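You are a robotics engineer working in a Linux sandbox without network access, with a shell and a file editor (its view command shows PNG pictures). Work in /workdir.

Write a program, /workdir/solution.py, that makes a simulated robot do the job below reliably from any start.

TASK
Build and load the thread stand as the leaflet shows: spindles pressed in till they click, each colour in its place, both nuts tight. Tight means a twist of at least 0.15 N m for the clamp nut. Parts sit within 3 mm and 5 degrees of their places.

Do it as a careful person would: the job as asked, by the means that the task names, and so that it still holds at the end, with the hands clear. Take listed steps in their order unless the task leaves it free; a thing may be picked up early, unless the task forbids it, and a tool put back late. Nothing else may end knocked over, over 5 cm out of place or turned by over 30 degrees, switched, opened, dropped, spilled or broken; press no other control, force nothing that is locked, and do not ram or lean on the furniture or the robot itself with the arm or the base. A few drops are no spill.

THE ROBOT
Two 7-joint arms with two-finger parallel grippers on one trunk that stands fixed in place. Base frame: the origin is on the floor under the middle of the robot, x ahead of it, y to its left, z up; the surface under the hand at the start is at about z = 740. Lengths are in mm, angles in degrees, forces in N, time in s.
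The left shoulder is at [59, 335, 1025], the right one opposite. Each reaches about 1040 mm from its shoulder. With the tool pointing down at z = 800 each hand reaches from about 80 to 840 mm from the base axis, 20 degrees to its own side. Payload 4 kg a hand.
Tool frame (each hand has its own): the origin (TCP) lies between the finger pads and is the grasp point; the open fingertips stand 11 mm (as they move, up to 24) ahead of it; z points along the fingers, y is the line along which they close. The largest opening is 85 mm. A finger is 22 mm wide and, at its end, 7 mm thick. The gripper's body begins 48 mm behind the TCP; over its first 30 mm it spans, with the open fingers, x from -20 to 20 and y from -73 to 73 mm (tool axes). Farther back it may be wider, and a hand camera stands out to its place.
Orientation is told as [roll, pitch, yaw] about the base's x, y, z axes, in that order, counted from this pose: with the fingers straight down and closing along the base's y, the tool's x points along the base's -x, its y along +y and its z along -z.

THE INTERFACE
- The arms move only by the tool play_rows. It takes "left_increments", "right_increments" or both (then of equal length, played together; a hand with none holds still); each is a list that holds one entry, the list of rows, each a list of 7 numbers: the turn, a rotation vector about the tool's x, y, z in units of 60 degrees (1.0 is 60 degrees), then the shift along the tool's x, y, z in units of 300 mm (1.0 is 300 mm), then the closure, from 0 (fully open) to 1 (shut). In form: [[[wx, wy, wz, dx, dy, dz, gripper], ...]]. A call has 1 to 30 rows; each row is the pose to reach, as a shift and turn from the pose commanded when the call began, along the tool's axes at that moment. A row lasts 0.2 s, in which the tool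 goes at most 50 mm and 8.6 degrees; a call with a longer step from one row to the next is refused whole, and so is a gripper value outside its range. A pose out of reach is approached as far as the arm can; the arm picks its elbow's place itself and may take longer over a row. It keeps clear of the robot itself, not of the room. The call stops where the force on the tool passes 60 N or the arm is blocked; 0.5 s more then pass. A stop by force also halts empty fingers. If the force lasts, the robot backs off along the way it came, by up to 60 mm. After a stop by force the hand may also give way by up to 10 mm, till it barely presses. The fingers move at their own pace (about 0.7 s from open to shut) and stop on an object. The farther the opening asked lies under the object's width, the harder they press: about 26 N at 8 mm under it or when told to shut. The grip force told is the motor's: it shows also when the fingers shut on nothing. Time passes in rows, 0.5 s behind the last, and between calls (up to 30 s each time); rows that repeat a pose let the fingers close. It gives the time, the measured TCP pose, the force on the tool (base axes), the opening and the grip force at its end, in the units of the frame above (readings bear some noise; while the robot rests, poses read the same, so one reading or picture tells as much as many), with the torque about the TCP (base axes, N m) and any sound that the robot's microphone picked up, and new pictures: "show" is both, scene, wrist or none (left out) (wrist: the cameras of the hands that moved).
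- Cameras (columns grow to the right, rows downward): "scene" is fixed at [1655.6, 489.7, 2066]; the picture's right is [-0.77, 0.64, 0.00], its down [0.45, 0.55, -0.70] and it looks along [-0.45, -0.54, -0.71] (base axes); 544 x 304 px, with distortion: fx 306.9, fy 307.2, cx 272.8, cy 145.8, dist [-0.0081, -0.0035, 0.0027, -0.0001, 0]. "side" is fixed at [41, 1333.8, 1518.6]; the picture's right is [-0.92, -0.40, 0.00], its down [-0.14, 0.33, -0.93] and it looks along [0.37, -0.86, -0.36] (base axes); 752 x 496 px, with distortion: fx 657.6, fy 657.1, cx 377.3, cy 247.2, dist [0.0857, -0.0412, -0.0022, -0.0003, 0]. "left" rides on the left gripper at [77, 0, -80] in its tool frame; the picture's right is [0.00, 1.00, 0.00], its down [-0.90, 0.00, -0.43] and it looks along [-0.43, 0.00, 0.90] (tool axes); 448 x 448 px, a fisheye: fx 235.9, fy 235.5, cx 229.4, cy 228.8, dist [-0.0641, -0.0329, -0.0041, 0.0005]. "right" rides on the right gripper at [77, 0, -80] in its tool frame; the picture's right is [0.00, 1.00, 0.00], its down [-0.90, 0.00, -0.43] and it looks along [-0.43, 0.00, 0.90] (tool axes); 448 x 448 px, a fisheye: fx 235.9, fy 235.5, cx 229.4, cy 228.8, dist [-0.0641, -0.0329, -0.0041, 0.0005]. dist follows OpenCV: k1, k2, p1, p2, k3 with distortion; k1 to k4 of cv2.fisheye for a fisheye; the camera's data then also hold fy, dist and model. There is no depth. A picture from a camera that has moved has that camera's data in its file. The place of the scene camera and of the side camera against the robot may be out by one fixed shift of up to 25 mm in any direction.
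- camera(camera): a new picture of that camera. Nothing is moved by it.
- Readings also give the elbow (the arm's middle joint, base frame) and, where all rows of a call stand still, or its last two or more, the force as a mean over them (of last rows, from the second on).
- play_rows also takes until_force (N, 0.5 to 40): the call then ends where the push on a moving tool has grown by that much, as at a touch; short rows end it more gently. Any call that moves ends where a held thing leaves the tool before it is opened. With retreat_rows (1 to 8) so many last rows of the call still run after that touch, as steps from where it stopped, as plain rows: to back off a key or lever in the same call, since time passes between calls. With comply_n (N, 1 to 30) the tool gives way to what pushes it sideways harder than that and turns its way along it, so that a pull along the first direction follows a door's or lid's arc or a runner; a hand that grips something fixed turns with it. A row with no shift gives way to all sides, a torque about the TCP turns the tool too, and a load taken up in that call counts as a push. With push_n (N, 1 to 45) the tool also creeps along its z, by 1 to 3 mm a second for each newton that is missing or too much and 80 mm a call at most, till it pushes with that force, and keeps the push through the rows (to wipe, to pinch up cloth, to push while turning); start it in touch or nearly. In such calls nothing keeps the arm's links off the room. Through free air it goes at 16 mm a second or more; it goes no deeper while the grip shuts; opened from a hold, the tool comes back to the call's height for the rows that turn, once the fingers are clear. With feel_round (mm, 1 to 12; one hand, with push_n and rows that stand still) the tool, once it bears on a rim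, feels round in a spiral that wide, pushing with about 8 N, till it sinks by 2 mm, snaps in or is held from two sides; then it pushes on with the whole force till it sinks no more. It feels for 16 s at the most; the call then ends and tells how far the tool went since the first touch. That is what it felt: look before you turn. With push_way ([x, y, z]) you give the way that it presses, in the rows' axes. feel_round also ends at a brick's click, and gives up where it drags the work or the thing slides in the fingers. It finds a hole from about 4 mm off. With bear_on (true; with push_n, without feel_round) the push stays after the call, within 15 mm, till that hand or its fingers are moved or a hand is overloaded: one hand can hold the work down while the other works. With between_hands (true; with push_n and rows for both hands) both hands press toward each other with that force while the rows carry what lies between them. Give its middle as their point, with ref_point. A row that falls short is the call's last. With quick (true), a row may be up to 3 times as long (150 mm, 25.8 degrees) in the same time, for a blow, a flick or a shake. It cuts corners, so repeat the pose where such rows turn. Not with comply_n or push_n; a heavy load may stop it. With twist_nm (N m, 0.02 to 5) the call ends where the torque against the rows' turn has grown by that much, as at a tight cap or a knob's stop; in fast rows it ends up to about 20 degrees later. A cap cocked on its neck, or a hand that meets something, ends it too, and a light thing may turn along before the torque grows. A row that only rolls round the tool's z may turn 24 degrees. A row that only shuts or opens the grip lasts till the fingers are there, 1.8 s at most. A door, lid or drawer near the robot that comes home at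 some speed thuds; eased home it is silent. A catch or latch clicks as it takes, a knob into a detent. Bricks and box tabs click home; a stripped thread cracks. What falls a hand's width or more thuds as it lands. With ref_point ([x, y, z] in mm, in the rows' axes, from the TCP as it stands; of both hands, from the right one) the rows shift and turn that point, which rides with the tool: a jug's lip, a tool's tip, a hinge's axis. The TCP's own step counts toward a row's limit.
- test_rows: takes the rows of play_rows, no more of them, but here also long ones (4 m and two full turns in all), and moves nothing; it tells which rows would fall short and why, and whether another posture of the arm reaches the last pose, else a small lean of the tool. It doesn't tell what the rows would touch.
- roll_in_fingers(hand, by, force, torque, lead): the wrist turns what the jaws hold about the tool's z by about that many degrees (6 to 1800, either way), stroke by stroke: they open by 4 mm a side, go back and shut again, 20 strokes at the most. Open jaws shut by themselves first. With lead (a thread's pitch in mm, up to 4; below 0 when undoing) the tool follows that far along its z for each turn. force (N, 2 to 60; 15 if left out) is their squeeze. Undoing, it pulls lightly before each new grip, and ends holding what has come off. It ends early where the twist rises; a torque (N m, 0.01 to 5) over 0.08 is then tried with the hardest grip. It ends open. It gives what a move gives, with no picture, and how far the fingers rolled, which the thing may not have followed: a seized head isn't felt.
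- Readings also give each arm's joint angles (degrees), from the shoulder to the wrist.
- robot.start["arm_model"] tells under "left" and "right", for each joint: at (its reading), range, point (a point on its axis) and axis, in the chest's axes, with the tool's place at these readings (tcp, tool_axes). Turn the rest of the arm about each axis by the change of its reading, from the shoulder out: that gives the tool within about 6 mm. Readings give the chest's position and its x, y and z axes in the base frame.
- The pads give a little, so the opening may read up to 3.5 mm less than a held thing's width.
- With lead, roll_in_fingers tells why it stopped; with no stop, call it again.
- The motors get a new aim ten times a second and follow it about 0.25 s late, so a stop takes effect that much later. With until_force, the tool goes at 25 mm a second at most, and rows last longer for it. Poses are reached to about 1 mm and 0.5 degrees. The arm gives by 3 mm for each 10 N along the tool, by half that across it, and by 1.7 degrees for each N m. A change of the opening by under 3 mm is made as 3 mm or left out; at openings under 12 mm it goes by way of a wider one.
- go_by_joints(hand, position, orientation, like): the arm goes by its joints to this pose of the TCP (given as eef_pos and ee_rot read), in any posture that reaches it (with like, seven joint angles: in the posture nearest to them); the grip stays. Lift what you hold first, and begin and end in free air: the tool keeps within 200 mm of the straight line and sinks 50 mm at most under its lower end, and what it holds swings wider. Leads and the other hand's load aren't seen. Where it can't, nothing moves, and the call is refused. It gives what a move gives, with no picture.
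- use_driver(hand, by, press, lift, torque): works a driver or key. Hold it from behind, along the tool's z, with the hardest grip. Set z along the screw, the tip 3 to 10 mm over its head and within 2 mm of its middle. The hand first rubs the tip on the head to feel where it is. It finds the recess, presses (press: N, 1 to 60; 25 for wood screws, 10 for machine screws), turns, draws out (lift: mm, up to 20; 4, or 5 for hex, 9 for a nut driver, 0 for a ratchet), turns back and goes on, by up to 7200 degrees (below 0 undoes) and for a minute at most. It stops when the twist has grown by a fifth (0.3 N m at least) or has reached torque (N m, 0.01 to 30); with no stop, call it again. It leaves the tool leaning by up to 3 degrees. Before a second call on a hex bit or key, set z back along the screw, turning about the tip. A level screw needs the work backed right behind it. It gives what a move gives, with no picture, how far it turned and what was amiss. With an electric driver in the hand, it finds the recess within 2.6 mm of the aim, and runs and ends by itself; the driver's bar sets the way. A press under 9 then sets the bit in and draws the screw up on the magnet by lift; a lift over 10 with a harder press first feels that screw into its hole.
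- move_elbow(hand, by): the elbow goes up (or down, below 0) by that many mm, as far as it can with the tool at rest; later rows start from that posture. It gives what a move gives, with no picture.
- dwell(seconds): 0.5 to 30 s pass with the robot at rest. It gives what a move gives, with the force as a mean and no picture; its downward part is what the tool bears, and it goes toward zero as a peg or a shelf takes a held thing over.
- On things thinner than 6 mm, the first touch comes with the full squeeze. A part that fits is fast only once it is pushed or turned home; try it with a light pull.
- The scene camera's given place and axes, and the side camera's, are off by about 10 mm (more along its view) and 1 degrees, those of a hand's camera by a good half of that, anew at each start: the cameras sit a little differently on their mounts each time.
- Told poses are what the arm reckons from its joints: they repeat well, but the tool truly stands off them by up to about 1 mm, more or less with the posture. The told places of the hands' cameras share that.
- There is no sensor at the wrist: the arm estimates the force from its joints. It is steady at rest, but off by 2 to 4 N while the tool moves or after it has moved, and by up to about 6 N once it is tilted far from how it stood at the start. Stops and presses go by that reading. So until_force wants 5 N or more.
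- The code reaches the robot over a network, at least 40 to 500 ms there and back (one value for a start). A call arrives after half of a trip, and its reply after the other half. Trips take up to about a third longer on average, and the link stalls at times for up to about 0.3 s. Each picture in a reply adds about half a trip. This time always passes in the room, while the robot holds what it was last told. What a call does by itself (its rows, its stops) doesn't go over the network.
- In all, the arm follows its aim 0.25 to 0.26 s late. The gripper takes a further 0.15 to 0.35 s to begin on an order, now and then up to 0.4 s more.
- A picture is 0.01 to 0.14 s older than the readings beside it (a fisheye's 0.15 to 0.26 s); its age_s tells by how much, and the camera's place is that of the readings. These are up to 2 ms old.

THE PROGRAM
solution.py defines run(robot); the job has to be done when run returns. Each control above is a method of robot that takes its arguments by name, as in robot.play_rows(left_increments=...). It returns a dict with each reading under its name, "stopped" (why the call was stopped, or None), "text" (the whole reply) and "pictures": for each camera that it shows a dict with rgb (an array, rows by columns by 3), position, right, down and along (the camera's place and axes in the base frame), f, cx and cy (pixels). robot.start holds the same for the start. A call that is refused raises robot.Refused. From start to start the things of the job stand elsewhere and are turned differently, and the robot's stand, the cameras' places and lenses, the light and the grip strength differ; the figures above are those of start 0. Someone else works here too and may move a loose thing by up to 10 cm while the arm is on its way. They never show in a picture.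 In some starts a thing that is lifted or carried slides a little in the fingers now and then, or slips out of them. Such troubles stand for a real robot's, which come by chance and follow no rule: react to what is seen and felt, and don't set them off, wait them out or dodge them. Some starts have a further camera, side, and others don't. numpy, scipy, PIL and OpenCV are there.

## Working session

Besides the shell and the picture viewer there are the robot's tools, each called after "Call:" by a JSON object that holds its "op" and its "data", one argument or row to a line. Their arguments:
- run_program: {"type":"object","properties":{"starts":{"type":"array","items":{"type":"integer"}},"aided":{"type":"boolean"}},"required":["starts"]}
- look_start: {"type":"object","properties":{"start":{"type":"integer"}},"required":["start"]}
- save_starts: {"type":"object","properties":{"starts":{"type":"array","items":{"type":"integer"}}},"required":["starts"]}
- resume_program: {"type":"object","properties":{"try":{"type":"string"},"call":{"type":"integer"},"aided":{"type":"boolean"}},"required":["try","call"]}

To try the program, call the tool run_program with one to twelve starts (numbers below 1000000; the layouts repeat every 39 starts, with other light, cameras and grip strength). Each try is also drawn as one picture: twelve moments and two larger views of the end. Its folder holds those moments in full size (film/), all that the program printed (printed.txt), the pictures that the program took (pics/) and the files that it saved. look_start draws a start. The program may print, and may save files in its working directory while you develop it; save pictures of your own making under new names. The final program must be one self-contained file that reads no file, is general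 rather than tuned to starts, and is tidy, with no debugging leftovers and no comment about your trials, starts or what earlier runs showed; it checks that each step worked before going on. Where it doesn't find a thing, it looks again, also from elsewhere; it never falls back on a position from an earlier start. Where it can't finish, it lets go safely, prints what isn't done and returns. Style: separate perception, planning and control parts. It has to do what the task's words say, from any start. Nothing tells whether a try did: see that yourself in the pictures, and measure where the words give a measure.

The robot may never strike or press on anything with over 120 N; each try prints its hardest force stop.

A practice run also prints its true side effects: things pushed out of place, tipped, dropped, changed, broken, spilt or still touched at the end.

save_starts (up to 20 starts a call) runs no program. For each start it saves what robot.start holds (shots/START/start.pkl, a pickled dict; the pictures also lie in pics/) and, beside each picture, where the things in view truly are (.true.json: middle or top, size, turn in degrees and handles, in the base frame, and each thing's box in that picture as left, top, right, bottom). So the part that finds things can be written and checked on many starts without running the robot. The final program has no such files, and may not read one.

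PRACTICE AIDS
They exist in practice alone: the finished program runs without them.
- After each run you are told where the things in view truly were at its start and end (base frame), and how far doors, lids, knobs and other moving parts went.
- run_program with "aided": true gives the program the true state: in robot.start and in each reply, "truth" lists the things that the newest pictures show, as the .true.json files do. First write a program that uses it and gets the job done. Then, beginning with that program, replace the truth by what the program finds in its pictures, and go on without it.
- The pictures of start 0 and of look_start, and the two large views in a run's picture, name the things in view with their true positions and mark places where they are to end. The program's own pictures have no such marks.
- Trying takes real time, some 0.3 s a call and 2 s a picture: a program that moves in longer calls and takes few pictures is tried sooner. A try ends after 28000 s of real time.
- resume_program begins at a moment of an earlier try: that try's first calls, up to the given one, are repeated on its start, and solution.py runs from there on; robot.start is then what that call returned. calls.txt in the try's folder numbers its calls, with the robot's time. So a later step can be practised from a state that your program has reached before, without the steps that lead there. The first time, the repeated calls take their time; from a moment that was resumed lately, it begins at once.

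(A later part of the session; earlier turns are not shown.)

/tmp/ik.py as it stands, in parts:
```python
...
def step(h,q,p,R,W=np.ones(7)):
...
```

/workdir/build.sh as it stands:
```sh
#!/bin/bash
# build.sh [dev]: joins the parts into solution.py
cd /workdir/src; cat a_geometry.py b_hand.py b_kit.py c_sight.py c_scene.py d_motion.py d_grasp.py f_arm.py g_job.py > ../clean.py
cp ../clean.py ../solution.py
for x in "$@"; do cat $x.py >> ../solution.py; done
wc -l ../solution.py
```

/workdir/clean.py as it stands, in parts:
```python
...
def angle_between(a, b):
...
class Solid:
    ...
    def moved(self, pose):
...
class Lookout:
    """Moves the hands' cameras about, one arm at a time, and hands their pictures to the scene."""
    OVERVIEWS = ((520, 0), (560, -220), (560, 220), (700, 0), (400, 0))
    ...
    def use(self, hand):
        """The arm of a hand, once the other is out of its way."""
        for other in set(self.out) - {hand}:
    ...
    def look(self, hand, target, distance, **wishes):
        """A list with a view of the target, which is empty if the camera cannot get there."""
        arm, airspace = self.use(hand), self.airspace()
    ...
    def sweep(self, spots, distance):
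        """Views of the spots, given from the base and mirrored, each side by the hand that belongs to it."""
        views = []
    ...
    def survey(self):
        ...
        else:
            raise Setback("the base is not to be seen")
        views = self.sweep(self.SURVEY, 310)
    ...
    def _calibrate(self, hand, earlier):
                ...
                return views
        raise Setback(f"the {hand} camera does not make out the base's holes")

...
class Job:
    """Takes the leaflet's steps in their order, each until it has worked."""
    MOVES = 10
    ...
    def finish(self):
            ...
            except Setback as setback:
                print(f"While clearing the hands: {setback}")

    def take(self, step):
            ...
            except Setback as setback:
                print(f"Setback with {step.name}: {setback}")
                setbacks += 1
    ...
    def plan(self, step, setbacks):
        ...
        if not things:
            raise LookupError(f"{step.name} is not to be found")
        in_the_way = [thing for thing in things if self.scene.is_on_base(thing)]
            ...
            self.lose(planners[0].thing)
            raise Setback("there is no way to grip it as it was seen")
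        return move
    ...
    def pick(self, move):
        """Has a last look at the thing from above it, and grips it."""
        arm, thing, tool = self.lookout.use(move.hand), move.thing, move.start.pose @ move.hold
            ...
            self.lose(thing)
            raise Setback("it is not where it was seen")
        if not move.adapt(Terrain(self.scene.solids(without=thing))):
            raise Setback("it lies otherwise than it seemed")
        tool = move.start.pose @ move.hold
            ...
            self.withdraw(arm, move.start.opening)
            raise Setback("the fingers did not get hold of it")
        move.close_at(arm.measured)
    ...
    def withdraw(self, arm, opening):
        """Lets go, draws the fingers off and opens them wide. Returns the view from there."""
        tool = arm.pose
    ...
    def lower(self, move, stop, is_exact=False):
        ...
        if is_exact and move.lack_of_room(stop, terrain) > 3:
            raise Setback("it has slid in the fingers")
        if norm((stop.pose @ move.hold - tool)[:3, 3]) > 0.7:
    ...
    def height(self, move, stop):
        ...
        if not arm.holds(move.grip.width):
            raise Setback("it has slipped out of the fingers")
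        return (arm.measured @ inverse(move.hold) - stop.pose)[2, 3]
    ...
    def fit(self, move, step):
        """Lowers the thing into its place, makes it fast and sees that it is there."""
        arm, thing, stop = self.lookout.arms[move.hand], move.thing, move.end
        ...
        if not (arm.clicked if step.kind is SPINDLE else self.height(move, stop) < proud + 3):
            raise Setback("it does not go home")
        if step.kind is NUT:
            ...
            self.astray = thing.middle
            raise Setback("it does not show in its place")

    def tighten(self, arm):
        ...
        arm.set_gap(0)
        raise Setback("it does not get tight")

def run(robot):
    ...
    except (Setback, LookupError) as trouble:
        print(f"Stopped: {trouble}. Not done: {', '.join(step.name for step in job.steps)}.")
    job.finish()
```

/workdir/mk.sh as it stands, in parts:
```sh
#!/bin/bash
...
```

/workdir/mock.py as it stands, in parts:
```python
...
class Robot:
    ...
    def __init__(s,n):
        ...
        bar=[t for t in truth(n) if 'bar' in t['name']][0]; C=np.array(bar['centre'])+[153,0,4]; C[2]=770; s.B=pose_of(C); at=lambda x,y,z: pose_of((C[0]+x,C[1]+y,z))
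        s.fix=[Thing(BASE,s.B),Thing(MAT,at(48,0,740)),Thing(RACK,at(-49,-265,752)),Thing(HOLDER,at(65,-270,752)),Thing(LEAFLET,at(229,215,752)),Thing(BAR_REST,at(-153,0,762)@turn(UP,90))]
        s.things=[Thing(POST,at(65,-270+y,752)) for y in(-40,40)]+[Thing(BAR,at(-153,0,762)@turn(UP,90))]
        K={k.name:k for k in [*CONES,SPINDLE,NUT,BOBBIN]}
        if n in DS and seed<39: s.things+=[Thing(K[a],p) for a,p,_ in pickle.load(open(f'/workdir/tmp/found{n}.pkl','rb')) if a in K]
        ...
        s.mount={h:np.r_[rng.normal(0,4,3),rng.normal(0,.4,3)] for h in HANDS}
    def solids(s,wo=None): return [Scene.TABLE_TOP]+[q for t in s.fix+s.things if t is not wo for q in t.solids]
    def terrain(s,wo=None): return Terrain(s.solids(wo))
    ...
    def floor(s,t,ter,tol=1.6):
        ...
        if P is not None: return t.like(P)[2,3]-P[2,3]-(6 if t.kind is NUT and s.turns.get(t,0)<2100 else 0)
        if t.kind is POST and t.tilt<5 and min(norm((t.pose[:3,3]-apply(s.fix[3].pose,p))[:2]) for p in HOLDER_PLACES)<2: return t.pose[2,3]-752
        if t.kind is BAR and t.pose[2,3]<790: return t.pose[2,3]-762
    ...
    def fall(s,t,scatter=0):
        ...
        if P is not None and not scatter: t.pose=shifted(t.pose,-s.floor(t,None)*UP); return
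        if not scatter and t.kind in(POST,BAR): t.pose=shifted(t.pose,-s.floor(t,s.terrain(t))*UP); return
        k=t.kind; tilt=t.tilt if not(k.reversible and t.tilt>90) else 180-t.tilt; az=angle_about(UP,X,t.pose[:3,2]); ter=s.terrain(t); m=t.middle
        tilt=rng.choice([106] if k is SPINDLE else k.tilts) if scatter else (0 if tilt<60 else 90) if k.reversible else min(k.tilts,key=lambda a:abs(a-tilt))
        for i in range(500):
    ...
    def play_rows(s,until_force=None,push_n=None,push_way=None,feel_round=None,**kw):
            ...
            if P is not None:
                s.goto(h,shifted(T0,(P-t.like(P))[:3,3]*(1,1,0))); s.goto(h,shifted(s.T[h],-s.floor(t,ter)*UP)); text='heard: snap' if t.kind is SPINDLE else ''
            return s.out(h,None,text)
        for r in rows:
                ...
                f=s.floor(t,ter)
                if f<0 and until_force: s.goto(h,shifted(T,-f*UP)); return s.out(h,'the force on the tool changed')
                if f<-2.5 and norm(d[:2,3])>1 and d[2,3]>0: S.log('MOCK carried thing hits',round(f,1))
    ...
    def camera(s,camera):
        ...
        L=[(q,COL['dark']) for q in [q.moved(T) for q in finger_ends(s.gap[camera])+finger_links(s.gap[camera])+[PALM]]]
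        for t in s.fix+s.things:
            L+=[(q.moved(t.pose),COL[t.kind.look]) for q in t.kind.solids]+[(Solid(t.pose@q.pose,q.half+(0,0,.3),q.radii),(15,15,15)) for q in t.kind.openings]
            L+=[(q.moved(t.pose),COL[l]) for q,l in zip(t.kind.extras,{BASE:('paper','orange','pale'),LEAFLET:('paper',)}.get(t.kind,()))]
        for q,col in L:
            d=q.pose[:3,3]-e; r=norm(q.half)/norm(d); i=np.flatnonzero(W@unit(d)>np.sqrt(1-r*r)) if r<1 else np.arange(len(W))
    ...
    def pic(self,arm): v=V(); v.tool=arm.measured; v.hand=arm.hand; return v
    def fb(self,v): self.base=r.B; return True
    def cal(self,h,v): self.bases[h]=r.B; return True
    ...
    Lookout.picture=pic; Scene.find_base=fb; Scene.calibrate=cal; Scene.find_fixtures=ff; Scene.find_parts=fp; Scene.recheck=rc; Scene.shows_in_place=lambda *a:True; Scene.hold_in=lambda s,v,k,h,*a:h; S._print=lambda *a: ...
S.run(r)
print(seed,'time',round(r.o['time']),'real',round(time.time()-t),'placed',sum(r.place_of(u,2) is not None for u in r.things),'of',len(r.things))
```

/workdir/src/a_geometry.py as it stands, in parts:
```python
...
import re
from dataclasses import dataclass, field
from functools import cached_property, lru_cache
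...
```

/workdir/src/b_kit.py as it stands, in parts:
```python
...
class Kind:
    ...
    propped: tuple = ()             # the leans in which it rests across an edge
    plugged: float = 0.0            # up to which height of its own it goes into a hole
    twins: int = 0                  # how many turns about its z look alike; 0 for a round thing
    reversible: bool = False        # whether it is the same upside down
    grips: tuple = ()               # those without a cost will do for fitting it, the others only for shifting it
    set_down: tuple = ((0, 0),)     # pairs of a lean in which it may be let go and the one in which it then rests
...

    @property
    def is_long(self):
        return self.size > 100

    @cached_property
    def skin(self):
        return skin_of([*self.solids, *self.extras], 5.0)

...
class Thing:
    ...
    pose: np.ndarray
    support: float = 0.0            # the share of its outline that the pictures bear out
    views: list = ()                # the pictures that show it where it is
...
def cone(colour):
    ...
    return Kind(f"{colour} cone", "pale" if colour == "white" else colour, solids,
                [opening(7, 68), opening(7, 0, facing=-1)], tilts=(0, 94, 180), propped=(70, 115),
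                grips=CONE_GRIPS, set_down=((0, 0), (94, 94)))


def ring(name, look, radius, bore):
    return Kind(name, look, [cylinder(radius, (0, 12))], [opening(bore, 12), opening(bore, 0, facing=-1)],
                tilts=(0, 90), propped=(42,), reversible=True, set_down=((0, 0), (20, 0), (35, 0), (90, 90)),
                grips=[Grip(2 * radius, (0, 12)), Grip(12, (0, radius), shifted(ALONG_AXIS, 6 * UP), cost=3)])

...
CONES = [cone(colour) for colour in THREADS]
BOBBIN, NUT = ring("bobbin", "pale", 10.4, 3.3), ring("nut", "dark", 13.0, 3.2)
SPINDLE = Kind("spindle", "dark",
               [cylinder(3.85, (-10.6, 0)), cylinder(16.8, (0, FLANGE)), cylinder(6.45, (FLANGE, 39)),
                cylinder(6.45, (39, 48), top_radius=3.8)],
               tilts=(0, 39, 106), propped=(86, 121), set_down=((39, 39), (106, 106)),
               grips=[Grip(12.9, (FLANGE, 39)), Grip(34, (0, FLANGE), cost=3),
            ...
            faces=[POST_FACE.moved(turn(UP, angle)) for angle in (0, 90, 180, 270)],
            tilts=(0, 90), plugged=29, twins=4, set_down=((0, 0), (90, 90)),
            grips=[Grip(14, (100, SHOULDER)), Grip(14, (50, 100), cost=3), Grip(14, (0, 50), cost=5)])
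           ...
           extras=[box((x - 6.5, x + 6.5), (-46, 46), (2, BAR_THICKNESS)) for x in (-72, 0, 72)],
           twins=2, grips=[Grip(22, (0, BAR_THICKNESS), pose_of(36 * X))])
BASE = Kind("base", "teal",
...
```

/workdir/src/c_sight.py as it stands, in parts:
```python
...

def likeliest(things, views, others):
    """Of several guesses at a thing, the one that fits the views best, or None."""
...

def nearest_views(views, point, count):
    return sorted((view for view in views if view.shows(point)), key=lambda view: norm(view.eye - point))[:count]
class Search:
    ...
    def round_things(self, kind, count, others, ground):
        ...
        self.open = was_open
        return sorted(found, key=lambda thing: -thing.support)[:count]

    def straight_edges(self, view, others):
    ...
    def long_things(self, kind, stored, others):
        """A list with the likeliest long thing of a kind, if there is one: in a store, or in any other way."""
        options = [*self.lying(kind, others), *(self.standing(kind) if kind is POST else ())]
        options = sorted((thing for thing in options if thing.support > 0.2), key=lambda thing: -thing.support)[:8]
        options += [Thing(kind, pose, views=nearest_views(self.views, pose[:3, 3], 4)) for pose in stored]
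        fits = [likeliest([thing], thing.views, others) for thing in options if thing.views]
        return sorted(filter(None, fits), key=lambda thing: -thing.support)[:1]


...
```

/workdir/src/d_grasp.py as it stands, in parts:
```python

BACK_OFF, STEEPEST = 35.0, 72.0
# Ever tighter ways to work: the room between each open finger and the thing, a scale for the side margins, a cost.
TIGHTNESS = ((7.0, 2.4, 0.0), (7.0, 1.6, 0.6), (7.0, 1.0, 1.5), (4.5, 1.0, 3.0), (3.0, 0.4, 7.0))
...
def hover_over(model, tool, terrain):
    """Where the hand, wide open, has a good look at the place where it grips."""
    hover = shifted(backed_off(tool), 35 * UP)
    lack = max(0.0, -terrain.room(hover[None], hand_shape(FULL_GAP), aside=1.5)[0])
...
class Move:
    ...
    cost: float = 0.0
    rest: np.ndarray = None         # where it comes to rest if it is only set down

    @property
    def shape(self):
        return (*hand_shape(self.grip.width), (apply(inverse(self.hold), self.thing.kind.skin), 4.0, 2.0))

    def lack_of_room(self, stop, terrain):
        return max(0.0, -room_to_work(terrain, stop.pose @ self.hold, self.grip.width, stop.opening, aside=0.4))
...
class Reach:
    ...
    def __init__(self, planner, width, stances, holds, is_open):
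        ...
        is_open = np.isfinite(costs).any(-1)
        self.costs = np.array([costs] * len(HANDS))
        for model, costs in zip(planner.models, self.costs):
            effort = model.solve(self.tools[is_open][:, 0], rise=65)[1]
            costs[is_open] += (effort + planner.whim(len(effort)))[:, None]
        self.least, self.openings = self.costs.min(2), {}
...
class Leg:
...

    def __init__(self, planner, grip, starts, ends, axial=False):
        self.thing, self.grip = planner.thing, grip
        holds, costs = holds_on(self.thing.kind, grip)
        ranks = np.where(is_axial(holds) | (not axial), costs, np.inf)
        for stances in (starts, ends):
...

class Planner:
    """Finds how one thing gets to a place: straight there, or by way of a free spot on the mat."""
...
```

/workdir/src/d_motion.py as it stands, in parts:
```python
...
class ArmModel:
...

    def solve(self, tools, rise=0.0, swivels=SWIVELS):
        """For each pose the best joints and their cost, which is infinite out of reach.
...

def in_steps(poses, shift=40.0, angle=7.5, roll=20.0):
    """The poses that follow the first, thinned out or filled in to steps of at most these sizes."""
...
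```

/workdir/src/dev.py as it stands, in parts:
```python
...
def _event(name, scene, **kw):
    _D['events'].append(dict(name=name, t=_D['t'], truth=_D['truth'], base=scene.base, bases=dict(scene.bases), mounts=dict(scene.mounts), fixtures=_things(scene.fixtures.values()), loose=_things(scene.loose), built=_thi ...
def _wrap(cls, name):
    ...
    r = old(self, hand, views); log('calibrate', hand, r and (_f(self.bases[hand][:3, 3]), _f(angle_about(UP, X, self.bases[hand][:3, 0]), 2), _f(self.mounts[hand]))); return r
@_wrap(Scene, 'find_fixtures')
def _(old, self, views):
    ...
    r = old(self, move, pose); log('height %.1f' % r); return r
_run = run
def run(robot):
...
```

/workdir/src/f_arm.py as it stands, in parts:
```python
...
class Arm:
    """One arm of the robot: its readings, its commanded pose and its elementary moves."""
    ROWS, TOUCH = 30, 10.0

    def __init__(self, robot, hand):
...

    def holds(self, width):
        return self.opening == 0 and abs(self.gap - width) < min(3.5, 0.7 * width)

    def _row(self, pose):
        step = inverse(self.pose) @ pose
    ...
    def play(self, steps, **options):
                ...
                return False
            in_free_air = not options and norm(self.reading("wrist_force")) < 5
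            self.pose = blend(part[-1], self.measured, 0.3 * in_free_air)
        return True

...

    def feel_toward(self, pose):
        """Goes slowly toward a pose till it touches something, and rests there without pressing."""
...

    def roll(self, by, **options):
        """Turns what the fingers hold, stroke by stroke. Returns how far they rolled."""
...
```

```bash
cd /workdir && python3 - <<'EOF'
def sub(path, old, new, count=1):
    s=open(path).read(); assert old in s, (path, old[:60]); open(path,'w').write(s.replace(old,new,count))
sub('src/c_sight.py','''        options = [*self.lying(kind, others), *(self.standing(kind) if kind is POST else ())]
        options = sorted((thing for thing in options if thing.support > 0.2), key=lambda thing: -thing.support)[:8]
        options += [Thing(kind, pose, views=nearest_views(self.views, pose[:3, 3], 4)) for pose in stored]
        fits = [likeliest([thing], thing.views, others) for thing in options if thing.views]
        return sorted(filter(None, fits), key=lambda thing: -thing.support)[:1]
''','''        options = [Thing(kind, pose, 1.0, nearest_views(self.views, pose[:3, 3], 4)) for pose in stored]
        options += surest(self.lying(kind, others), 8) + surest(self.standing(kind) if kind is POST else (), 4)
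        fits = [likeliest([thing], thing.views, others) for thing in options if thing.views and thing.support > 0.15]
        return surest(filter(None, fits), 1)
''')
sub('src/c_sight.py','''        return sorted(found, key=lambda thing: -thing.support)[:count]
''','''        return surest(found, count)
''')
sub('src/c_sight.py','''def nearest_views(''','''def surest(things, count):
    return sorted(things, key=lambda thing: -thing.support)[:count]


def nearest_views(''')

# ---- kit
p='src/b_kit.py'
sub(p,'''    plugged: float = 0.0            # up to which height of its own it goes into a hole
''','''    plugged: float = 0.0            # up to which height of its own it goes into a hole
    caught: float = 0.0             # up to which height above its place it is surely on its pin or in its hole
    proud: float = 0.0              # how high above its place it rests before it is screwed down
''')
sub(p,'''tilts=(0, 94, 180), propped=(70, 115),
''','''tilts=(0, 94, 180), propped=(70, 115), caught=22,
''')
sub(p,'''def ring(name, look, radius, bore):''','''def ring(name, look, radius, bore, **fit):''')
sub(p,'''shifted(ALONG_AXIS, 6 * UP), cost=3)])''','''shifted(ALONG_AXIS, 6 * UP), cost=3)], **fit)''')
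sub(p,'''BOBBIN, NUT = ring("bobbin", "pale", 10.4, 3.3), ring("nut", "dark", 13.0, 3.2)
''','''BOBBIN = ring("bobbin", "pale", 10.4, 3.3, caught=6)
NUT = ring("nut", "dark", 13.0, 3.2, caught=8.5, proud=5.5)
''')
sub(p,'''propped=(86, 121), set_down''','''propped=(86, 121), caught=6, set_down''')
sub(p,'''plugged=29, twins=4''','''plugged=29, caught=14, twins=4''')
sub(p,'''           twins=2, grips=[Grip(22''','''           caught=9, twins=2, grips=[Grip(22''')

# ---- motion
p='src/d_motion.py'; s=open(p).read()
a=s.index('    def solve('); b=s.index('def in_steps(')
s=s[:a]+'''    def solve(self, tools, then=(), swivels=SWIVELS):
        """For each pose the best joints and their cost, which is infinite out of reach.

        The arm must be able to go on from there to the matching poses in then.
        """
        tools = np.array([tools, *then])
        best, cost = np.zeros((tools.shape[1], 7)), np.full(tools.shape[1], np.inf)
        ends = np.vstack([tools[..., :3, 3], tools[..., :3, 3] - self.hand * tools[..., :3, 2]])
        crowded = ((ends[..., 0] < self.NEAREST) | (self.side * ends[..., 1] < -self.FARTHEST_ACROSS)).any(0)
        for swivel in swivels:
            joints, heights = self.postures(tools, swivel)
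            spare, height = self.spare(joints).min(0), heights[0]
            value = abs(swivel - 7) / 40 + np.maximum(24 - spare, 0) / 8 + np.maximum(1140 - height, 0) / 60
            flips = np.abs(joints - joints[0]).max((0, 2)) > 60
            value[crowded | flips | (spare < 5) | (height < self.LOWEST_ELBOW + 40)] = np.inf
            better = value < cost
            best[better], cost[better] = joints[0, better], value[better]
        return best, cost


'''+s[b:]
open(p,'w').write(s)

# ---- grasp
p='src/d_grasp.py'; s=open(p).read()
s=s.replace('BACK_OFF, STEEPEST = 35.0, 72.0\n','BACK_OFF, HOVER, LIFT, STEEPEST = 35.0, 35.0, 85.0, 72.0\n')
s=s.replace('hover = shifted(backed_off(tool), 35 * UP)','hover = shifted(backed_off(tool), HOVER * UP)')
s=s.replace('''            effort = model.solve(self.tools[is_open][:, 0], rise=65)[1]
''','''            effort = model.solve(tools, then=[shifted(tools, LIFT * UP), shifted(backed_off(tools), HOVER * UP)])[1]
''').replace('''        self.costs = np.array([costs] * len(HANDS))
''','''        self.costs, tools = np.array([costs] * len(HANDS)), self.tools[is_open][:, 0]
''')
s=s.replace('''    rest: np.ndarray = None         # where it comes to rest if it is only set down

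    @property
    def shape(self):
        return (*hand_shape(self.grip.width), (apply(inverse(self.hold), self.thing.kind.skin), 4.0, 2.0))
''','''    rest: np.ndarray = None         # where it comes to rest if it is only set down
    slide: float = 28.0             # room that is kept under it, as it may slide in the fingers

    @property
    def shape(self):
        return (*hand_shape(self.grip.width), (apply(inverse(self.hold), self.thing.kind.skin), 4.0, self.slide))
''')
s=s.replace('''    def __init__(self, planner, grip, starts, ends, axial=False):
        self.thing, self.grip = planner.thing, grip
        holds, costs = holds_on(self.thing.kind, grip)
''','''    def __init__(self, planner, grip, starts, ends, axial=False, hold=None):
        self.thing, self.grip = planner.thing, grip
        holds, costs = holds_on(self.thing.kind, grip) if hold is None else (hold[None, None], np.zeros((1, 1)))
''')
a=s.index('class Planner:')
s=s[:a]+'''def cheapest(moves):
    return min(filter(None, moves), key=lambda move: move.cost, default=None)


class Planner:
    """Finds how one thing gets to its place, or to a free spot on the mat."""
    DETOUR = 3.0

    def __init__(self, thing, terrain, models, hand_costs, setbacks=0):
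        self.thing, self.kind, self.terrain, self.models = thing, thing.kind, terrain, models
        self.hand_costs = np.array(hand_costs)
        self.setbacks, self.random = setbacks, np.random.default_rng(setbacks)
        level = axis_pose(thing.pose[:3, 3], thing.pose[:3, 2])
        self.starts = (thing.like(level) @ self.kind.symmetries)[None]

    def whim(self, count):
        """Costs by chance, so that another way is tried after setbacks."""
        return 0.7 * self.setbacks * self.random.random(count)

    def direct(self, place):
        """The move that takes the thing straight to its place, or None."""
        return self._first_of([self._last_leg(self.starts, place)])

    def by_detour(self, place, limit):
        """A move that sets the thing down where it is easier to take on, for a cost under the limit, or None."""
        best = None
        for ends, rests, costs in self._sites(place[:3, 3]):
            is_halfway = self.kind.reversible and rests[0, 0, 2, 2] < 0.5
            onward = [] if is_halfway else [self._last_leg(rests, place)]
            costs = costs + self.DETOUR + 12 * is_halfway
            for grip in self.kind.grips:
                if limit > costs.min() + grip.cost + 3:
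                    best = self._first_of([Leg(self, grip, self.starts, ends), *onward], costs, rests, limit) or best
                    limit = best.cost if best else limit
        return best

    def aside(self, shunned):
        """A move that sets the thing down far from the shunned points, or None."""
        return cheapest(self._first_of([Leg(self, self.kind.grips[0], self.starts, ends)], costs, rests)
                        for ends, rests, costs in self._sites(self.thing.middle, shunned))

    def as_held(self, move):
        """A move that sets the thing down in the hold that it has in another move, or None."""
        return cheapest(self._first_of([Leg(self, move.grip, ends, ends, hold=move.hold)], costs, rests)
                        for ends, rests, costs in self._sites(move.end.pose[:3, 3]))

    def _last_leg(self, starts, place):
        ends = place @ self.kind.symmetries[:len(self.kind.symmetries) // (1 + self.kind.reversible)]
        return Leg(self, self.kind.grips[0], starts, ends[None], axial=self.kind is NUT)

    @staticmethod
    def _first_of(legs, costs=0.0, rests=None, limit=np.inf):
        """The first leg's move for the site at which the legs together cost least, or None."""
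        while True:
            totals = costs + sum(leg.totals().min((0, 2, 3)) for leg in legs)
            site = totals.argmin()
            if totals[site] >= limit:
                return None
            moves = [leg.move(site) for leg in legs]
            if all(moves):
                return replace(moves[0], cost=totals[site], rest=None if rests is None else rests[site, 0])

    def _sites(self, near, shunned=()):
        """For each way to set the thing down: by site and twin where it is let go and where it rests, and costs."""
        both_ways = np.array([np.eye(4), turn(UP, 180)])
        for let_go, rest in self.kind.set_down:
            reach = norm(apply(resting(self.kind, rest, 0), self.kind.vertices)[:, :2]).max()
            spots = self._free_spots(reach + 8, near, shunned)
            sites = [(spot, azimuth) for spot in spots for azimuth in range(0, 360, 20)]
            if sites:
                ends, rests = (np.array([shifted(resting(self.kind, tilt, azimuth), spot) @ both_ways
                                         for spot, azimuth in sites]) for tilt in (let_go, rest))
                far = np.array([norm(spot - self.thing.middle) + norm(spot - near) for spot, _ in sites])
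                yield shifted(ends, UP), rests, far / 1000 + (let_go - rest) / 40

    def _free_spots(self, reach, near, shunned, count=10):
        """Spots on the mat, well apart, that are free within reach and have the most room around that."""
        spots = near * (1, 1, 0) + grid(spread(-300, 300, 13), spread(-600, 600, 15), (MAT_TOP,))
        is_free = np.abs(self.terrain.height(spots, reach) - MAT_TOP) < 1.5
        for offset in (reach + 25) * circle(8):
            is_free &= self.terrain.height(spots + offset) > MAT_TOP - 1.5
        for point in shunned:
            is_free &= norm((spots - point)[:, :2]) > 200
        room = sum(self.terrain.height(spots, reach + more) < MAT_TOP + 10 for more in (20, 45, 80))
        upright = shifted(np.tile(pose_of(rotation=TOOL_DOWN), (len(spots), 1, 1)), spots + 30 * UP)
        is_free &= np.any([model.excess(upright) < -30 for model in self.models], axis=0)
        merit, chosen = np.where(is_free, room - norm(spots - near) / 200, -np.inf), []
        while len(chosen) < count and np.isfinite(merit.max()):
            chosen.append(spots[merit.argmax()])
            merit[norm(spots - chosen[-1]) < 85] = -np.inf
        return chosen


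class Tactics:
    """Chooses the moves for one step from what the scene knows, and other ones after setbacks."""
    EASY, EASY_DETOUR, TOO_TIGHT = 8.0, 11.0, 16.0

    def __init__(self, scene, models):
        self.scene, self.models = scene, models
        self.setbacks = []      # the hand that was at work at each

    def _planner(self, thing, hand_costs, without=()):
        terrain = Terrain(self.scene.solids(thing, *without))
        return Planner(thing, terrain, self.models, hand_costs, len(self.setbacks))

    def _best(self, things, place, hand_costs, without=()):
        planners = [self._planner(thing, hand_costs, without) for thing in things]
        best = cheapest(planner.direct(place) for planner in planners)
        for planner in planners:
            if best is None or best.cost > (self.EASY if best.rest is None else self.EASY_DETOUR):
                best = planner.by_detour(place, best.cost if best else np.inf) or best
        return best

    def _crowding(self, thing):
        """The loose parts that are nearer to a thing than they are high, the worst first."""
        def room(other):
            return norm((other.middle - thing.middle)[:2]) - 2 * (other.middle[2] - MAT_TOP)

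        return sorted((other for other in self.scene.loose if other is not thing and room(other) < 25), key=room)

    def next_move(self, things, place, busy_hand):
        """The move that brings one of the things nearer to a place, or that makes room for it; None if there is none."""
        hand_costs = [0.5 * (hand != busy_hand) + self.setbacks[1:].count(hand) for hand in HANDS]
        things = [thing for thing in things if self.scene.is_on_base(thing)] or things
        best = self._best(things, place, hand_costs)
        cost, thing = (best.cost, best.thing) if best else (np.inf, things[0])
        crowding = self._crowding(thing)
        if crowding and cost > self.TOO_TIGHT + len(self.setbacks):
            eased = self._best([thing], place, hand_costs, without=crowding)
            if eased and eased.cost < cost - 4:
                return self._planner(crowding[0], hand_costs).aside([thing.middle, self.scene.base[:3, 3]]) or best
        return best

    def way_to_drop_off(self, move):
        """How the hand gets rid of what it holds in a move: on a free spot, or else where it came from."""
        way = self._planner(move.thing, [0 if hand == move.hand else np.inf for hand in HANDS]).as_held(move)
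        return replace(way or replace(move, end=move.start, rest=move.start.pose), slide=55.0)
'''
open(p,'w').write(s)
sub('src/a_geometry.py','import dataclass, field','import dataclass, field, replace')

# ---- arm
p='src/f_arm.py'; s=open(p).read()
s=s.replace('''    def holds(self, width):
        return self.opening == 0 and abs(self.gap - width) < min(3.5, 0.7 * width)
''','''    @property
    def is_loaded(self):
        return self.opening == 0 and self.gap > 1.5

    def holds(self, width):
        return self.is_loaded and abs(self.gap - width) < 3.5
''')
s=s.replace('''            in_free_air = not options and norm(self.reading("wrist_force")) < 5
            self.pose = blend(part[-1], self.measured, 0.3 * in_free_air)
''','''            self.pose = part[-1]
            if not options and norm(self.reading("wrist_force")) < 7:
                self.pose = blend(self.pose, self.measured, 1.0 if self.miss(self.pose) > 2 else 0.3)
''')
s=s.replace('''    def _row(self''','''    def miss(self, pose):
        return norm((self.measured - pose)[:3, 3])

    def _row(self''')
a=s.index('    def feel_toward('); b=s.index('    def roll(')
s=s[:a]+'''    def feel_toward(self, pose, force=TOUCH, pace=4.0):
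        """Goes slowly toward a pose till it meets that force, and rests there without pressing."""
        if self.play(in_steps([self.pose, pose], pace), until_force=force) and self.miss(pose) > 1.5:
            self.play([shifted(pose, (self.measured - pose)[:3, 3])])

    def feel_round(self):
        """Feels in a spiral for the hole or the pin under what the fingers hold, and rests there without pressing."""
        down = -UP @ self.pose[:3, :3]
        self.play([self.pose] * 6, push_n=self.SEEK_FORCE, push_way=down.tolist(), feel_round=self.SEEK_WIDTH)
        if not self.reply["stopped"]:
            self.feel_toward(shifted(self.pose, -10 * UP), force=5.0, pace=1.5)

'''+s[b:]
s=s.replace('''    ROWS, TOUCH = 30, 10.0
''','''    ROWS, TOUCH, SEEK_FORCE, SEEK_WIDTH = 30, 10.0, 12.0, 7.0
''')
open(p,'w').write(s)
EOF
cat > src/g_job.py <<'EOF'


class Lookout:
    """Moves the hands' cameras about, one arm at a time, and hands their pictures to the scene."""
    OVERVIEWS = ((520, 0), (560, -220), (560, 220), (700, 0), (400, 0))
    # Ever closer sweeps: the spots to look at, from the base and mirrored, and from how far.
    SWEEPS = ((((130, 200), (130, 400), (-20, 460), (-170, 400), (-20, 300), (-170, 180)), 310),
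              (((-225, 60), (-225, 190), (-225, 320), (-225, 450), (-90, 450), (50, 450), (190, 450)), 190),
              (grid((-200, -60, 80, 200), (70, 210, 350, 490)), 220))
    BASE_VIEWS = ((280, 0, 0, 15), (210, 0.25, -0.55, 60), (220, 0, 0.45, 120), (160, 0, 0, 180))
    PARTS = (*sorted(CONES, key=lambda kind: kind.look == "pale"), SPINDLE, NUT, BOBBIN, POST, BAR)
    TABLE_HALF, NEAR_HALF = (290, 590), (190, 190)

    def __init__(self, robot):
        self.robot, self.scene = robot, Scene()
        self.arms = {hand: Arm(robot, hand) for hand in HANDS}
        self.out = list(HANDS)      # the hands that are over the table

    def airspace(self):
        """The terrain, filled up to where things may reach that the scene does not know."""
        return Terrain(self.scene.solids(), floor=POST_TOP if self.scene.lacking(POST) else LOOSE_TOP)

    def park(self, hand):
        arm = self.arms[hand]
        side = arm.model.side
        arm.opening = FULL_GAP
        arm.travel(pose_of((330, 480 * side, 1100), turn(UP, 90 * side)[:3, :3] @ TOOL_DOWN),
                   hand_shape(FULL_GAP), self.airspace())
        self.out.remove(hand)

    def use(self, hand):
        """The arm of a hand, once the other is out of its way."""
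        for other in set(self.out) - {hand}:
            self.park(other)
        self.out = [hand]
        return self.arms[hand]

    def picture(self, arm):
        picture = self.robot.camera(camera=arm.hand)["pictures"][arm.hand]
        return self.scene.view(picture, arm.hand, arm.measured, arm.gap)

    def look(self, hand, target, distance, **wishes):
        """A list with a view of the target, which is empty if the camera cannot get there."""
        arm, airspace = self.use(hand), self.airspace()
        pose = viewpoint(arm.model, arm.joints, np.asarray(target, float), distance, airspace, **wishes)
        if pose is None:
            return []
        try:
            arm.opening = FULL_GAP
            arm.travel(pose, hand_shape(FULL_GAP), airspace)
        except Setback:
            return []
        return [self.picture(arm)]

    def sweep(self, spots, distance):
        """Views of the spots, given from the base and mirrored, each side by the hand that belongs to it."""
        views = []
        for hand in sorted(HANDS, key=lambda hand: hand not in self.out):
            side = self.arms[hand].model.side
            for x, y in spots:
                target = (self.scene.base[0, 3] + x, self.scene.base[1, 3] + side * y, MAT_TOP)
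                views += self.look(hand, target, distance, yaws=side * np.arange(60, 200, 15))
        return views

    def look_around(self, point, distance, reach=0):
        """Views from three sides of a point, and of so much more around it."""
        hand = self.out[0]
        if self.arms[hand].model.side * point[1] < -150:
            hand = HANDS[1 - HANDS.index(hand)]
        sides = [direction(azimuth) for azimuth in (180, 60, -60)]
        return sum((self.look(hand, point + reach * side, distance, sight=-UP - 0.35 * side) for side in sides), [])

    def survey(self):
        """Finds the base and the parts, and how each camera is mounted."""
        for x, y in self.OVERVIEWS:
            views = self.look("right", (x, y, MAT_TOP), 380)
            if views and self.scene.find_base(views):
                break
        else:
            raise LookupError("the base is not to be seen")
        views = self.sweep(*self.SWEEPS[0])
        for hand in HANDS:
            views += self._calibrate(hand, views)
        self._search(views, self.scene.base[:3, 3], self.TABLE_HALF, self.scene.placed([LETTERING]))
        self.search_table(self.SWEEPS[1:], views)

    def _calibrate(self, hand, earlier):
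        model, middle, views = self.arms[hand].model, self.scene.base[:3, 3], []
        outward = unit((middle - model.shoulder) * (1, 1, 0))
        for farther in (0, 30, 60):
            for distance, ahead, aside, yaw in self.BASE_VIEWS:
                sight = ahead * outward + aside * model.side * cross(UP, outward) - UP
                views += self.look(hand, middle, distance + farther, sight=sight,
                                   yaws=model.side * (yaw + np.array([-15, 0, 15])))
            if self.scene.calibrate(hand, earlier + views):
                return views
        raise LookupError(f"the {hand} camera does not make out the base's holes")

    def check_base(self):
        """Looks whether the mat is still where it was."""
        views = self.look_around(self.scene.base[:3, 3], 300)
        if views:
            self.scene.follow_base(views)

    def _search(self, views, centre, half, shunned=(), least=LIKELY):
        """Finds what is lacking within an area, and goes for a closer look at whatever is not plain."""
        for _ in range(3):
            found = self.scene.find_parts(views, self.PARTS, centre, half, shunned)
            mistaken = [thing for thing in found if not (is_plain(thing) or self._inspect(thing, least))]
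            shunned = [*shunned, *(solid for thing in mistaken for solid in thing.solids)]
            if not mistaken:
                return

    def _inspect(self, thing, least):
        """Finds a thing anew from close by. Returns whether it is there."""
        views = self.look_around(thing.middle, max(180, thing.kind.size))
        if len(views) < 2:
            return True
        self.scene.loose.remove(thing)
        half = np.full(2, thing.kind.size / 2 + 25)
        return bool(self.scene.find_parts(views, [thing.kind], thing.middle, half, least=least))

    def search_table(self, sweeps=SWEEPS, views=(), least=LIKELY):
        """Looks over the table, ever more closely, till no part is lacking."""
        for spots, distance in sweeps:
            if any(map(self.scene.lacking, self.PARTS)):
                views = [*views, *self.sweep(spots, distance)]
                self._search(views, self.scene.base[:3, 3], self.TABLE_HALF, least=least)

    def search_near(self, point):
        """Looks near a point for what is lacking, and whether the parts there have been disturbed."""
        point = np.r_[point[:2], MAT_TOP]
        views = self.look_around(point, 250, reach=45)
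        for thing in [thing for thing in self.scene.loose if norm((thing.middle - point)[:2]) < 130]:
            showing = nearest_views(views, thing.middle, 3)
            if showing and not any(self.scene.recheck(thing, view) for view in showing):
                self.scene.loose.remove(thing)
        if len(views) > 1:
            self._search(views, point, self.NEAR_HALF)

    def shows_in_place(self, thing):
        views = self.look_around(thing.middle, 200)
        return bool(views) and self.scene.shows_in_place(thing, views)


class Job:
    """Takes the leaflet's steps in their order, each until it has worked."""
    MOVES, CLICK_FORCE = 14, 25.0
    THREAD_LEAD, TIGHT, MOST_ROLLED = 0.8, 0.25, 4000

    def __init__(self, robot):
        self.lookout = Lookout(robot)
        self.scene, self.arms = self.lookout.scene, self.lookout.arms
        self.tactics = Tactics(self.scene, [arm.model for arm in self.arms.values()])
        self.steps = list(STEPS)
        self.carried = None     # the move whose thing is in the fingers
        self.astray = None      # where a thing was last known that is no longer there

    def run(self):
        self.lookout.survey()
        while self.steps:
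            self.take(self.steps[0])
            self.steps.pop(0)

    def finish(self):
        """Sets down what a hand still holds and takes the hands clear."""
        for _ in range(3):
            try:
                self.empty_hand()
                for hand in list(self.lookout.out):
                    self.lookout.park(hand)
                return
            except Setback as setback:
                print(f"While clearing the hands: {setback}")

    def take(self, step):
        setbacks = self.tactics.setbacks = []
        for _ in range(self.MOVES):
            try:
                self.empty_hand()
                self.retrieve(step)
                move = self.plan(step)
                self.pick(move)
                if move.rest is None:
                    return self.fit(move)
                self.set_down(move)
            except Setback as setback:
                print(f"Setback with {step.name}: {setback}")
                setbacks.append(self.lookout.out[0])
        raise LookupError(f"no way has been found to fit {step.name}")

    def lose(self, thing):
        self.scene.loose.remove(thing)
        self.astray = thing.middle

    def empty_hand(self):
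        """After a setback: sets down what is in the fingers, or notes where it has left them."""
        move = self.carried
        if move and self.arms[move.hand].is_loaded:
            self.set_down(self.tactics.way_to_drop_off(move))
        elif move:
            self.astray = self.arms[move.hand].pose[:3, 3]
            self.withdraw(move, move.start)

    def retrieve(self, step):
        """Looks for a thing that has gone astray: near by, in its own place, and then all over the table."""
        if len(self.tactics.setbacks) % 4 == 3:
            self.lookout.check_base()
        if self.astray is not None:
            self.lookout.search_near(self.astray)
            in_place = Thing(step.kind, shifted(self.scene.base @ step.place, step.kind.proud * UP))
            is_near, self.astray = norm((self.astray - in_place.middle)[:2]) < 60, None
            if is_near and self.scene.lacking(step.kind) and self.lookout.shows_in_place(in_place):
                self.scene.loose.append(in_place)
            self.lookout.search_table()
        if not self.scene.candidates(step.kind):
            self.lookout.search_table(least=DOUBTFUL)
        if not self.scene.candidates(step.kind):
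            raise LookupError(f"{step.name} is not to be found")

    def plan(self, step):
        things = self.scene.candidates(step.kind)
        move = self.tactics.next_move(things, self.scene.base @ step.place, self.lookout.out[0])
        if move is None:
            self.lose(max(things, key=self.scene.is_on_base))
            raise Setback("there is no way to grip it as it was seen")
        return move

    def pick(self, move):
        """Has a last look at the thing from above it, and grips it."""
        arm, thing, tool = self.lookout.use(move.hand), move.thing, move.start.pose @ move.hold
        arm.opening = FULL_GAP
        hover = hover_over(arm.model, tool, Terrain(self.scene.solids()))
        arm.travel(hover, hand_shape(FULL_GAP), self.lookout.airspace(), then=[backed_off(tool), tool])
        if not self.scene.recheck(thing, self.lookout.picture(arm)):
            self.lose(thing)
            raise Setback("it is not where it was seen")
        if not move.adapt(Terrain(self.scene.solids(thing))):
            raise Setback("it lies otherwise than it seemed")
        tool = move.start.pose @ move.hold
        arm.set_gap(move.start.opening)
        arm.move(shifted(backed_off(tool), 20 * UP), backed_off(tool))
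        arm.feel_toward(tool)
        if arm.miss(tool) < 3.5:
            arm.set_gap(0)
        if not arm.holds(move.grip.width):
            self.lose(thing)
            self.withdraw(move, move.start)
            raise Setback("the fingers did not get hold of it")
        move.close_at(arm.measured)
        self.scene.loose.remove(thing)
        self.carried = move

    def withdraw(self, move, stop):
        """Lets go, draws the fingers off and opens them wide. Returns the view from there."""
        arm = self.arms[move.hand]
        tool, self.carried = arm.pose, None
        arm.set_gap(min(max(stop.opening, arm.gap + 6 * arm.is_loaded), FULL_GAP))
        arm.move(backed_off(tool), hover_over(arm.model, tool, Terrain(self.scene.solids())), pace=18)
        arm.set_gap(FULL_GAP)
        return self.lookout.picture(arm)

    def carry(self, move):
        """Carries the thing over the move's end and looks how it is held. Returns whether that is about as it was."""
        arm, terrain, tool = self.arms[move.hand], Terrain(self.scene.solids()), move.end.pose @ move.hold
        rise = (max(0.0, -terrain.room(tool[None], move.shape[-1:])[0]) + 6) * UP
        arm.travel(shifted(tool, rise), move.shape, terrain, then=[tool, hover_over(arm.model, tool, terrain)])
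        if not arm.is_loaded:
            raise Setback("it has slipped out of the fingers")
        hold = hold_in(self.lookout.picture(arm), move.thing.kind, move.hold)
        if hold is not None:
            move.hold = hold
            if arm.miss(shifted(move.end.pose @ hold, rise)) > 0.7:
                arm.move(shifted(move.end.pose @ hold, rise))
        return arm.holds(move.grip.width) and (hold is not None or move.thing.kind.look == "dark")

    def lower(self, move):
        self.arms[move.hand].feel_toward(shifted(move.end.pose @ move.hold, -6 * UP))

    def height(self, move):
        """How far the thing in the fingers stands above the move's end."""
        return (self.arms[move.hand].measured @ inverse(move.hold) - move.end.pose)[2, 3]

    def set_down(self, move):
        self.carry(move)
        self.lower(move)
        thing = Thing(move.thing.kind, move.rest)
        self.scene.loose.append(thing)
        if not self.scene.recheck(thing, self.withdraw(move, move.end)):
            self.lose(thing)

    def fit(self, move):
        """Lowers the thing into its place, makes it fast and sees that it is there."""
        arm, kind = self.arms[move.hand], move.thing.kind
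        move.end.pose = self.scene.bases[move.hand] @ inverse(self.scene.base) @ move.end.pose
        if not self.carry(move) and len(self.tactics.setbacks) < 4:
            raise Setback("it has slid in the fingers")
        arm.clicked = False
        self.lower(move)
        if self.height(move) > kind.caught:
            arm.feel_round()
        if kind is SPINDLE and not arm.clicked:
            arm.feel_toward(shifted(arm.pose, -24 * UP), self.CLICK_FORCE, pace=1.5)
        height = self.height(move)
        if not (arm.clicked if kind is SPINDLE else arm.is_loaded and height < kind.caught):
            raise Setback("it does not go home")
        if kind is NUT:
            self.tighten(move)
        thing = Thing(kind, move.end.pose)
        self.scene.built.append(thing)
        view = self.withdraw(move, move.end)
        if kind not in (SPINDLE, NUT):
            self.confirm(thing, view, felt_home=height < 3.5)

    def tighten(self, move):
        """Screws a nut down till the twist tells that it is tight."""
        arm, rolled = self.arms[move.hand], 0.0
        while rolled < self.MOST_ROLLED:
            rolled += max(arm.roll(1800, lead=self.THREAD_LEAD, torque=self.TIGHT), 300)
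            if "twist" in (arm.reply["stopped"] or "") and self.height(move) < 3:
                return
        arm.set_gap(0)
        raise Setback("it does not get tight")

    def confirm(self, thing, view, felt_home):
        """Sees that a part that is not fastened has stayed in its place. One that felt home must show elsewhere."""
        if self.scene.shows_in_place(thing, [view]) or self.lookout.shows_in_place(thing):
            return
        self.scene.built.remove(thing)
        lacking = self.scene.lacking(thing.kind)
        self.lookout.search_near(thing.middle)
        if not felt_home or self.scene.lacking(thing.kind) < lacking:
            self.astray = thing.middle
            raise Setback("it does not show in its place")
        self.scene.built.append(thing)


def run(robot):
    job = Job(robot)
    try:
        job.run()
    except (Setback, LookupError) as trouble:
        print(f"Stopped: {trouble}. Not done: {', '.join(step.name for step in job.steps)}.")
    job.finish()
EOF
python3 - <<'EOF'
def sub(path, old, new, count=1):
    s=open(path).read(); assert old in s, (path, old[:60]); open(path,'w').write(s.replace(old,new,count))
sub('/workdir/src/c_sight.py','''def likeliest(''','''def is_plain(thing):
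    """Whether a thing is surely seen and rests as its kind mostly does."""
    is_usual = thing.tilt < 1 or min(abs(thing.tilt - tilt) for tilt in thing.kind.tilts) < 1 and not thing.kind.reversible
    return thing.support > SURE and is_usual and not thing.kind.is_long


def likeliest(''')
EOF
```

```text
(no output)
```

```bash
cd /workdir && python3 - <<'EOF'
def sub(path, old, new, count=1):
    s=open(path).read(); assert old in s, (path, old[:60]); open(path,'w').write(s.replace(old,new,count))
p='src/g_job.py'
sub(p,'''        if not arm.is_loaded:
            raise Setback("it has slipped out of the fingers")
        hold =''','''        arm.check_load()
        hold =''')
sub(p,'''        self.arms[move.hand].feel_toward(shifted(move.end.pose @ move.hold, -6 * UP))
''','''        arm = self.arms[move.hand]
        arm.feel_toward(shifted(move.end.pose @ move.hold, -6 * UP))
        arm.check_load()
''')
sub(p,'''        if kind is SPINDLE and not arm.clicked:
            arm.feel_toward(shifted(arm.pose, -24 * UP), self.CLICK_FORCE, pace=1.5)
        height = self.height(move)
        if not (arm.clicked if kind is SPINDLE else arm.is_loaded and height < kind.caught):
''','''        height = self.height(move)
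        if kind is SPINDLE and height < kind.caught and not arm.clicked:
            arm.feel_toward(shifted(arm.pose, -24 * UP), self.CLICK_FORCE, pace=1.5)
        if not (arm.clicked if kind is SPINDLE else arm.is_loaded and height < kind.caught):
''')
sub(p,'''        """Screws a nut down till the twist tells that it is tight."""''','''        """Screws a nut down till the twist tells that it is tight. Otherwise takes it off again."""''')
sub(p,'''        arm.set_gap(0)
        raise Setback("it does not get tight")''','''        arm.roll(-1800, lead=-self.THREAD_LEAD)
        arm.set_gap(0)
        raise Setback("it does not get tight")''')
p='src/f_arm.py'
sub(p,'''    def miss(self''','''    def check_load(self):
        if not self.is_loaded:
            raise Setback("it has slipped out of the fingers")

    def miss(self''')
sub(p,'''        return abs(float(re.search(r"fingers rolled: *(-?[\\d.]+)", self.reply["text"]).group(1)))
''','''        return sum(map(float, re.findall(r"fingers rolled: *-?(\\d+)", self.reply["text"])))
''')

p='src/dev.py'; s=open(p).read()
s=s.replace("fixtures=_things(scene.fixtures.values()), ","")
a=s.index("@_wrap(Scene, 'find_fixtures')"); b=s.index("_run = run")
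s=s[:a]+'''@_wrap(Scene, 'follow_base')
def _(old, self, views):
    b = self.base; old(self, views); log('follow base', _f((self.base - b)[:3, 3]))
@_wrap(Scene, 'find_parts')
def _(old, self, views, kinds, centre, half, shunned=(), least=DOUBTFUL):
    _event('search', self, views=[v.n for v in views], kinds=[k.name for k in kinds], centre=centre, half=half, least=least)
    lack = [k.name for k in kinds if self.lacking(k)]
    t = _time.time(); r = old(self, views, kinds, centre, half, shunned, least); log('search', lack if len(lack) < 5 else len(lack), _f(centre, 0), _f(half, 0), 'views', views[0].n if views else '', len(views), '%.0fs' % (_time.time() - t))
    T = sum((_D['views'][v.n]['truth'] or [] for v in views), [])
    for th in r: log('  found', th.kind.name, _f(th.middle, 0), '%.2f' % th.support, 'tilt %.0f' % th.tilt, _true(th, T))
    _save(); return r
@_wrap(Scene, 'recheck')
def _(old, self, thing, view):
    _event('recheck', self, index=self.loose.index(thing), views=[view.n], earlier=[v.n for v in thing.views]); m = thing.middle
    r = old(self, thing, view); log('recheck', r, thing.kind.name, 'view', view.n, '%.2f' % thing.support, 'moved', _f(thing.middle - m), _true(thing)); return r
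@_wrap(Scene, 'shows_in_place')
def _(old, self, thing, views):
    _event('in_place', self, index=self.built.index(thing) if thing in self.built else None, views=[v.n for v in views])
    r = old(self, thing, views); log('in place', r, 'view', views[0].n, _true(thing)); _save(); return r
_hold_in = hold_in
def hold_in(view, kind, hold):
    _event('hold', _D['scene'], views=[view.n], kind=kind.name, hold=hold)
    r = _hold_in(view, kind, hold); a, b = (Thing(kind, view.tool @ inverse(h)) for h in (hold, hold if r is None else r))
    log('hold view', view.n, 'NONE' if r is None else 'change', _f(b.middle - a.middle), '%.1f' % angle_between(a.pose[:3, 2], b.pose[:3, 2]), _true(b)); return r
def _tell(what, m, t):
    tilt = lambda p: '%.0f' % angle_between((p.pose @ m.hold)[:3, 2], -UP)
    log('PLAN', what, m.thing.kind.name, m.hand, 'direct' if m.rest is None else 'detour to %s tilt %.0f' % (_f(m.end.pose[:3, 3], 0), angle_between(m.end.pose[:3, 2], UP)), 'cost %.1f' % m.cost, 'from', _f(m.thing.middle, 0), 'tilt %.0f' % m.thing.tilt, 'tool', tilt(m.start), tilt(m.end), 'hold', _f(m.hold[:3, 3]), 'w', m.grip.width, m.start.opening, m.end.opening, '%.1fs' % (_time.time() - t), 'real %.0f' % (_time.time() - _D['t0']))
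@_wrap(Job, 'plan')
def _(old, self, step):
    _D['scene'] = self.scene; _event('plan', self.scene, step=step.name, busy=self.lookout.out[0]); t = _time.time(); m = old(self, step)
    _tell(step.name + ':', m, t); return m
@_wrap(Tactics, 'way_to_drop_off')
def _(old, self, move):
    t = _time.time(); m = old(self, move); _tell('DROP OFF', m, t); return m
@_wrap(Job, 'height')
def _(old, self, move):
    r = old(self, move); log('height %.1f' % r); return r
'''+s[b:]
open(p,'w').write(s)

p='mock.py'; s=open(p).read()
a=s.index("        s.fix=[Thing(BASE"); b=s.index("        K={k.name")
s=s[:a]+"        s.fix=[(q.moved(s.B),c) for q,c in [(MAT,'grey'),(RACK,'wood'),(HOLDER,'wood'),*[(q,'wood') for q in BAR_RESTS],*[(q,'paper') for q in LEAFLET],*[(q,'teal') for q in BASE.solids],*zip(BASE.extras,('paper','orange','pale'))]]\n        s.things=[Thing(k,s.B@p) for k,p in STORES]\n"+s[b:]
s=s.replace("[q for t in s.fix+s.things if t is not wo for q in t.solids]","[q for q,_ in s.fix]+[q for t in s.things if t is not wo for q in t.solids]")
s=s.replace("apply(s.fix[3].pose,p))[:2]) for p in HOLDER_PLACES)<2","(s.B@p)[:3,3])[:2]) for _,p in STORES[:2])<2")
s=s.replace("        for t in s.fix+s.things:\n","        L+=[(q,COL[c]) for q,c in s.fix]+[(Solid(s.B@q.pose,q.half+(0,0,.3),q.radii),(15,15,15)) for q in BASE.openings]\n        for t in s.things:\n")
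s=s.replace("            L+=[(q.moved(t.pose),COL[l]) for q,l in zip(t.kind.extras,{BASE:('paper','orange','pale'),LEAFLET:('paper',)}.get(t.kind,()))]\n","")
s=s.replace("text='heard: snap' if t.kind is SPINDLE else ''\n            return s.out(h,None,text)","text=''\n            return s.out(h,'it sank' if P is not None else None,text)")
s=s.replace("return s.out(h,'the force on the tool changed')","return s.out(h,'the force on the tool changed','heard: snap' if t.kind is SPINDLE and until_force>20 and s.place_of(t,1.6) is not None else '')")
s=s.replace("        if not scatter and t.kind in(POST,BAR)","        if not scatter and (t.kind is BAR or t.kind is POST and t.tilt<5)")
s=s.replace("tilt=rng.choice([106] if k is SPINDLE else k.tilts)","tilt=rng.choice([106] if k is SPINDLE else [90] if k is POST else k.tilts)")
a=s.index("    def fb(self,v)"); b=s.index("S.run(r)")
s=s[:a]+'''    def fb(self,v): self.base=r.B; self.loose=[Thing(k,r.B@p) for k,p in STORES]; return True
    def cal(self,h,v): self.bases[h]=r.B; return True
    def fp(self,v,kinds,c,h,shunned=(),least=0):
        n=len(self.loose)
        for t in r.things:
            if t.kind in kinds and self.lacking(t.kind) and (abs(t.middle-c)[:2]<h).all() and all(norm(u.middle-t.middle)>8 for u in self.loose+self.built): self.loose.append(Thing(t.kind,t.pose.copy(),1))
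        return self.loose[n:]
    def rc(self,th,v):
        t=min(r.things,key=lambda u:norm(u.middle-th.middle)); ok=norm(t.middle-th.middle)<8
        if ok: th.pose=t.pose.copy()
        return ok
    Lookout.picture=pic; Scene.find_base=fb; Scene.calibrate=cal; Scene.find_parts=fp; Scene.recheck=rc; Scene.follow_base=lambda *a:None; S.nearest_views=lambda v,p,n:v[:n]
    Scene.shows_in_place=lambda s,th,v:any(norm(u.middle-th.middle)<3 for u in r.things); S.hold_in=lambda v,k,h:h; S._print=lambda *a:None
'''+s[b:]
open(p,'w').write(s)
EOF
./build.sh dev; python3 -m pyflakes clean.py 2>&1 | head; ORACLE=1 ./mk.sh 0 4 23 29
```

```text
2154 ../solution.py
python3.13: No module named pyflakes
0 time 1033 real 86 placed 18 of 18 detours 4
      1 MOCK go_by_joints
4 time 1130 real 105 placed 18 of 18 detours 7
      1 MOCK go_by_joints
29 time 1045 real 84 placed 18 of 18 detours 5
      2 MOCK go_by_joints
23 time 990 real 192 placed 16 of 18 detours 20
      3 MOCK go_by_joints
      1 !! Stopped: no way has been found to fit the left nut. Not done: the left nut, the 
```

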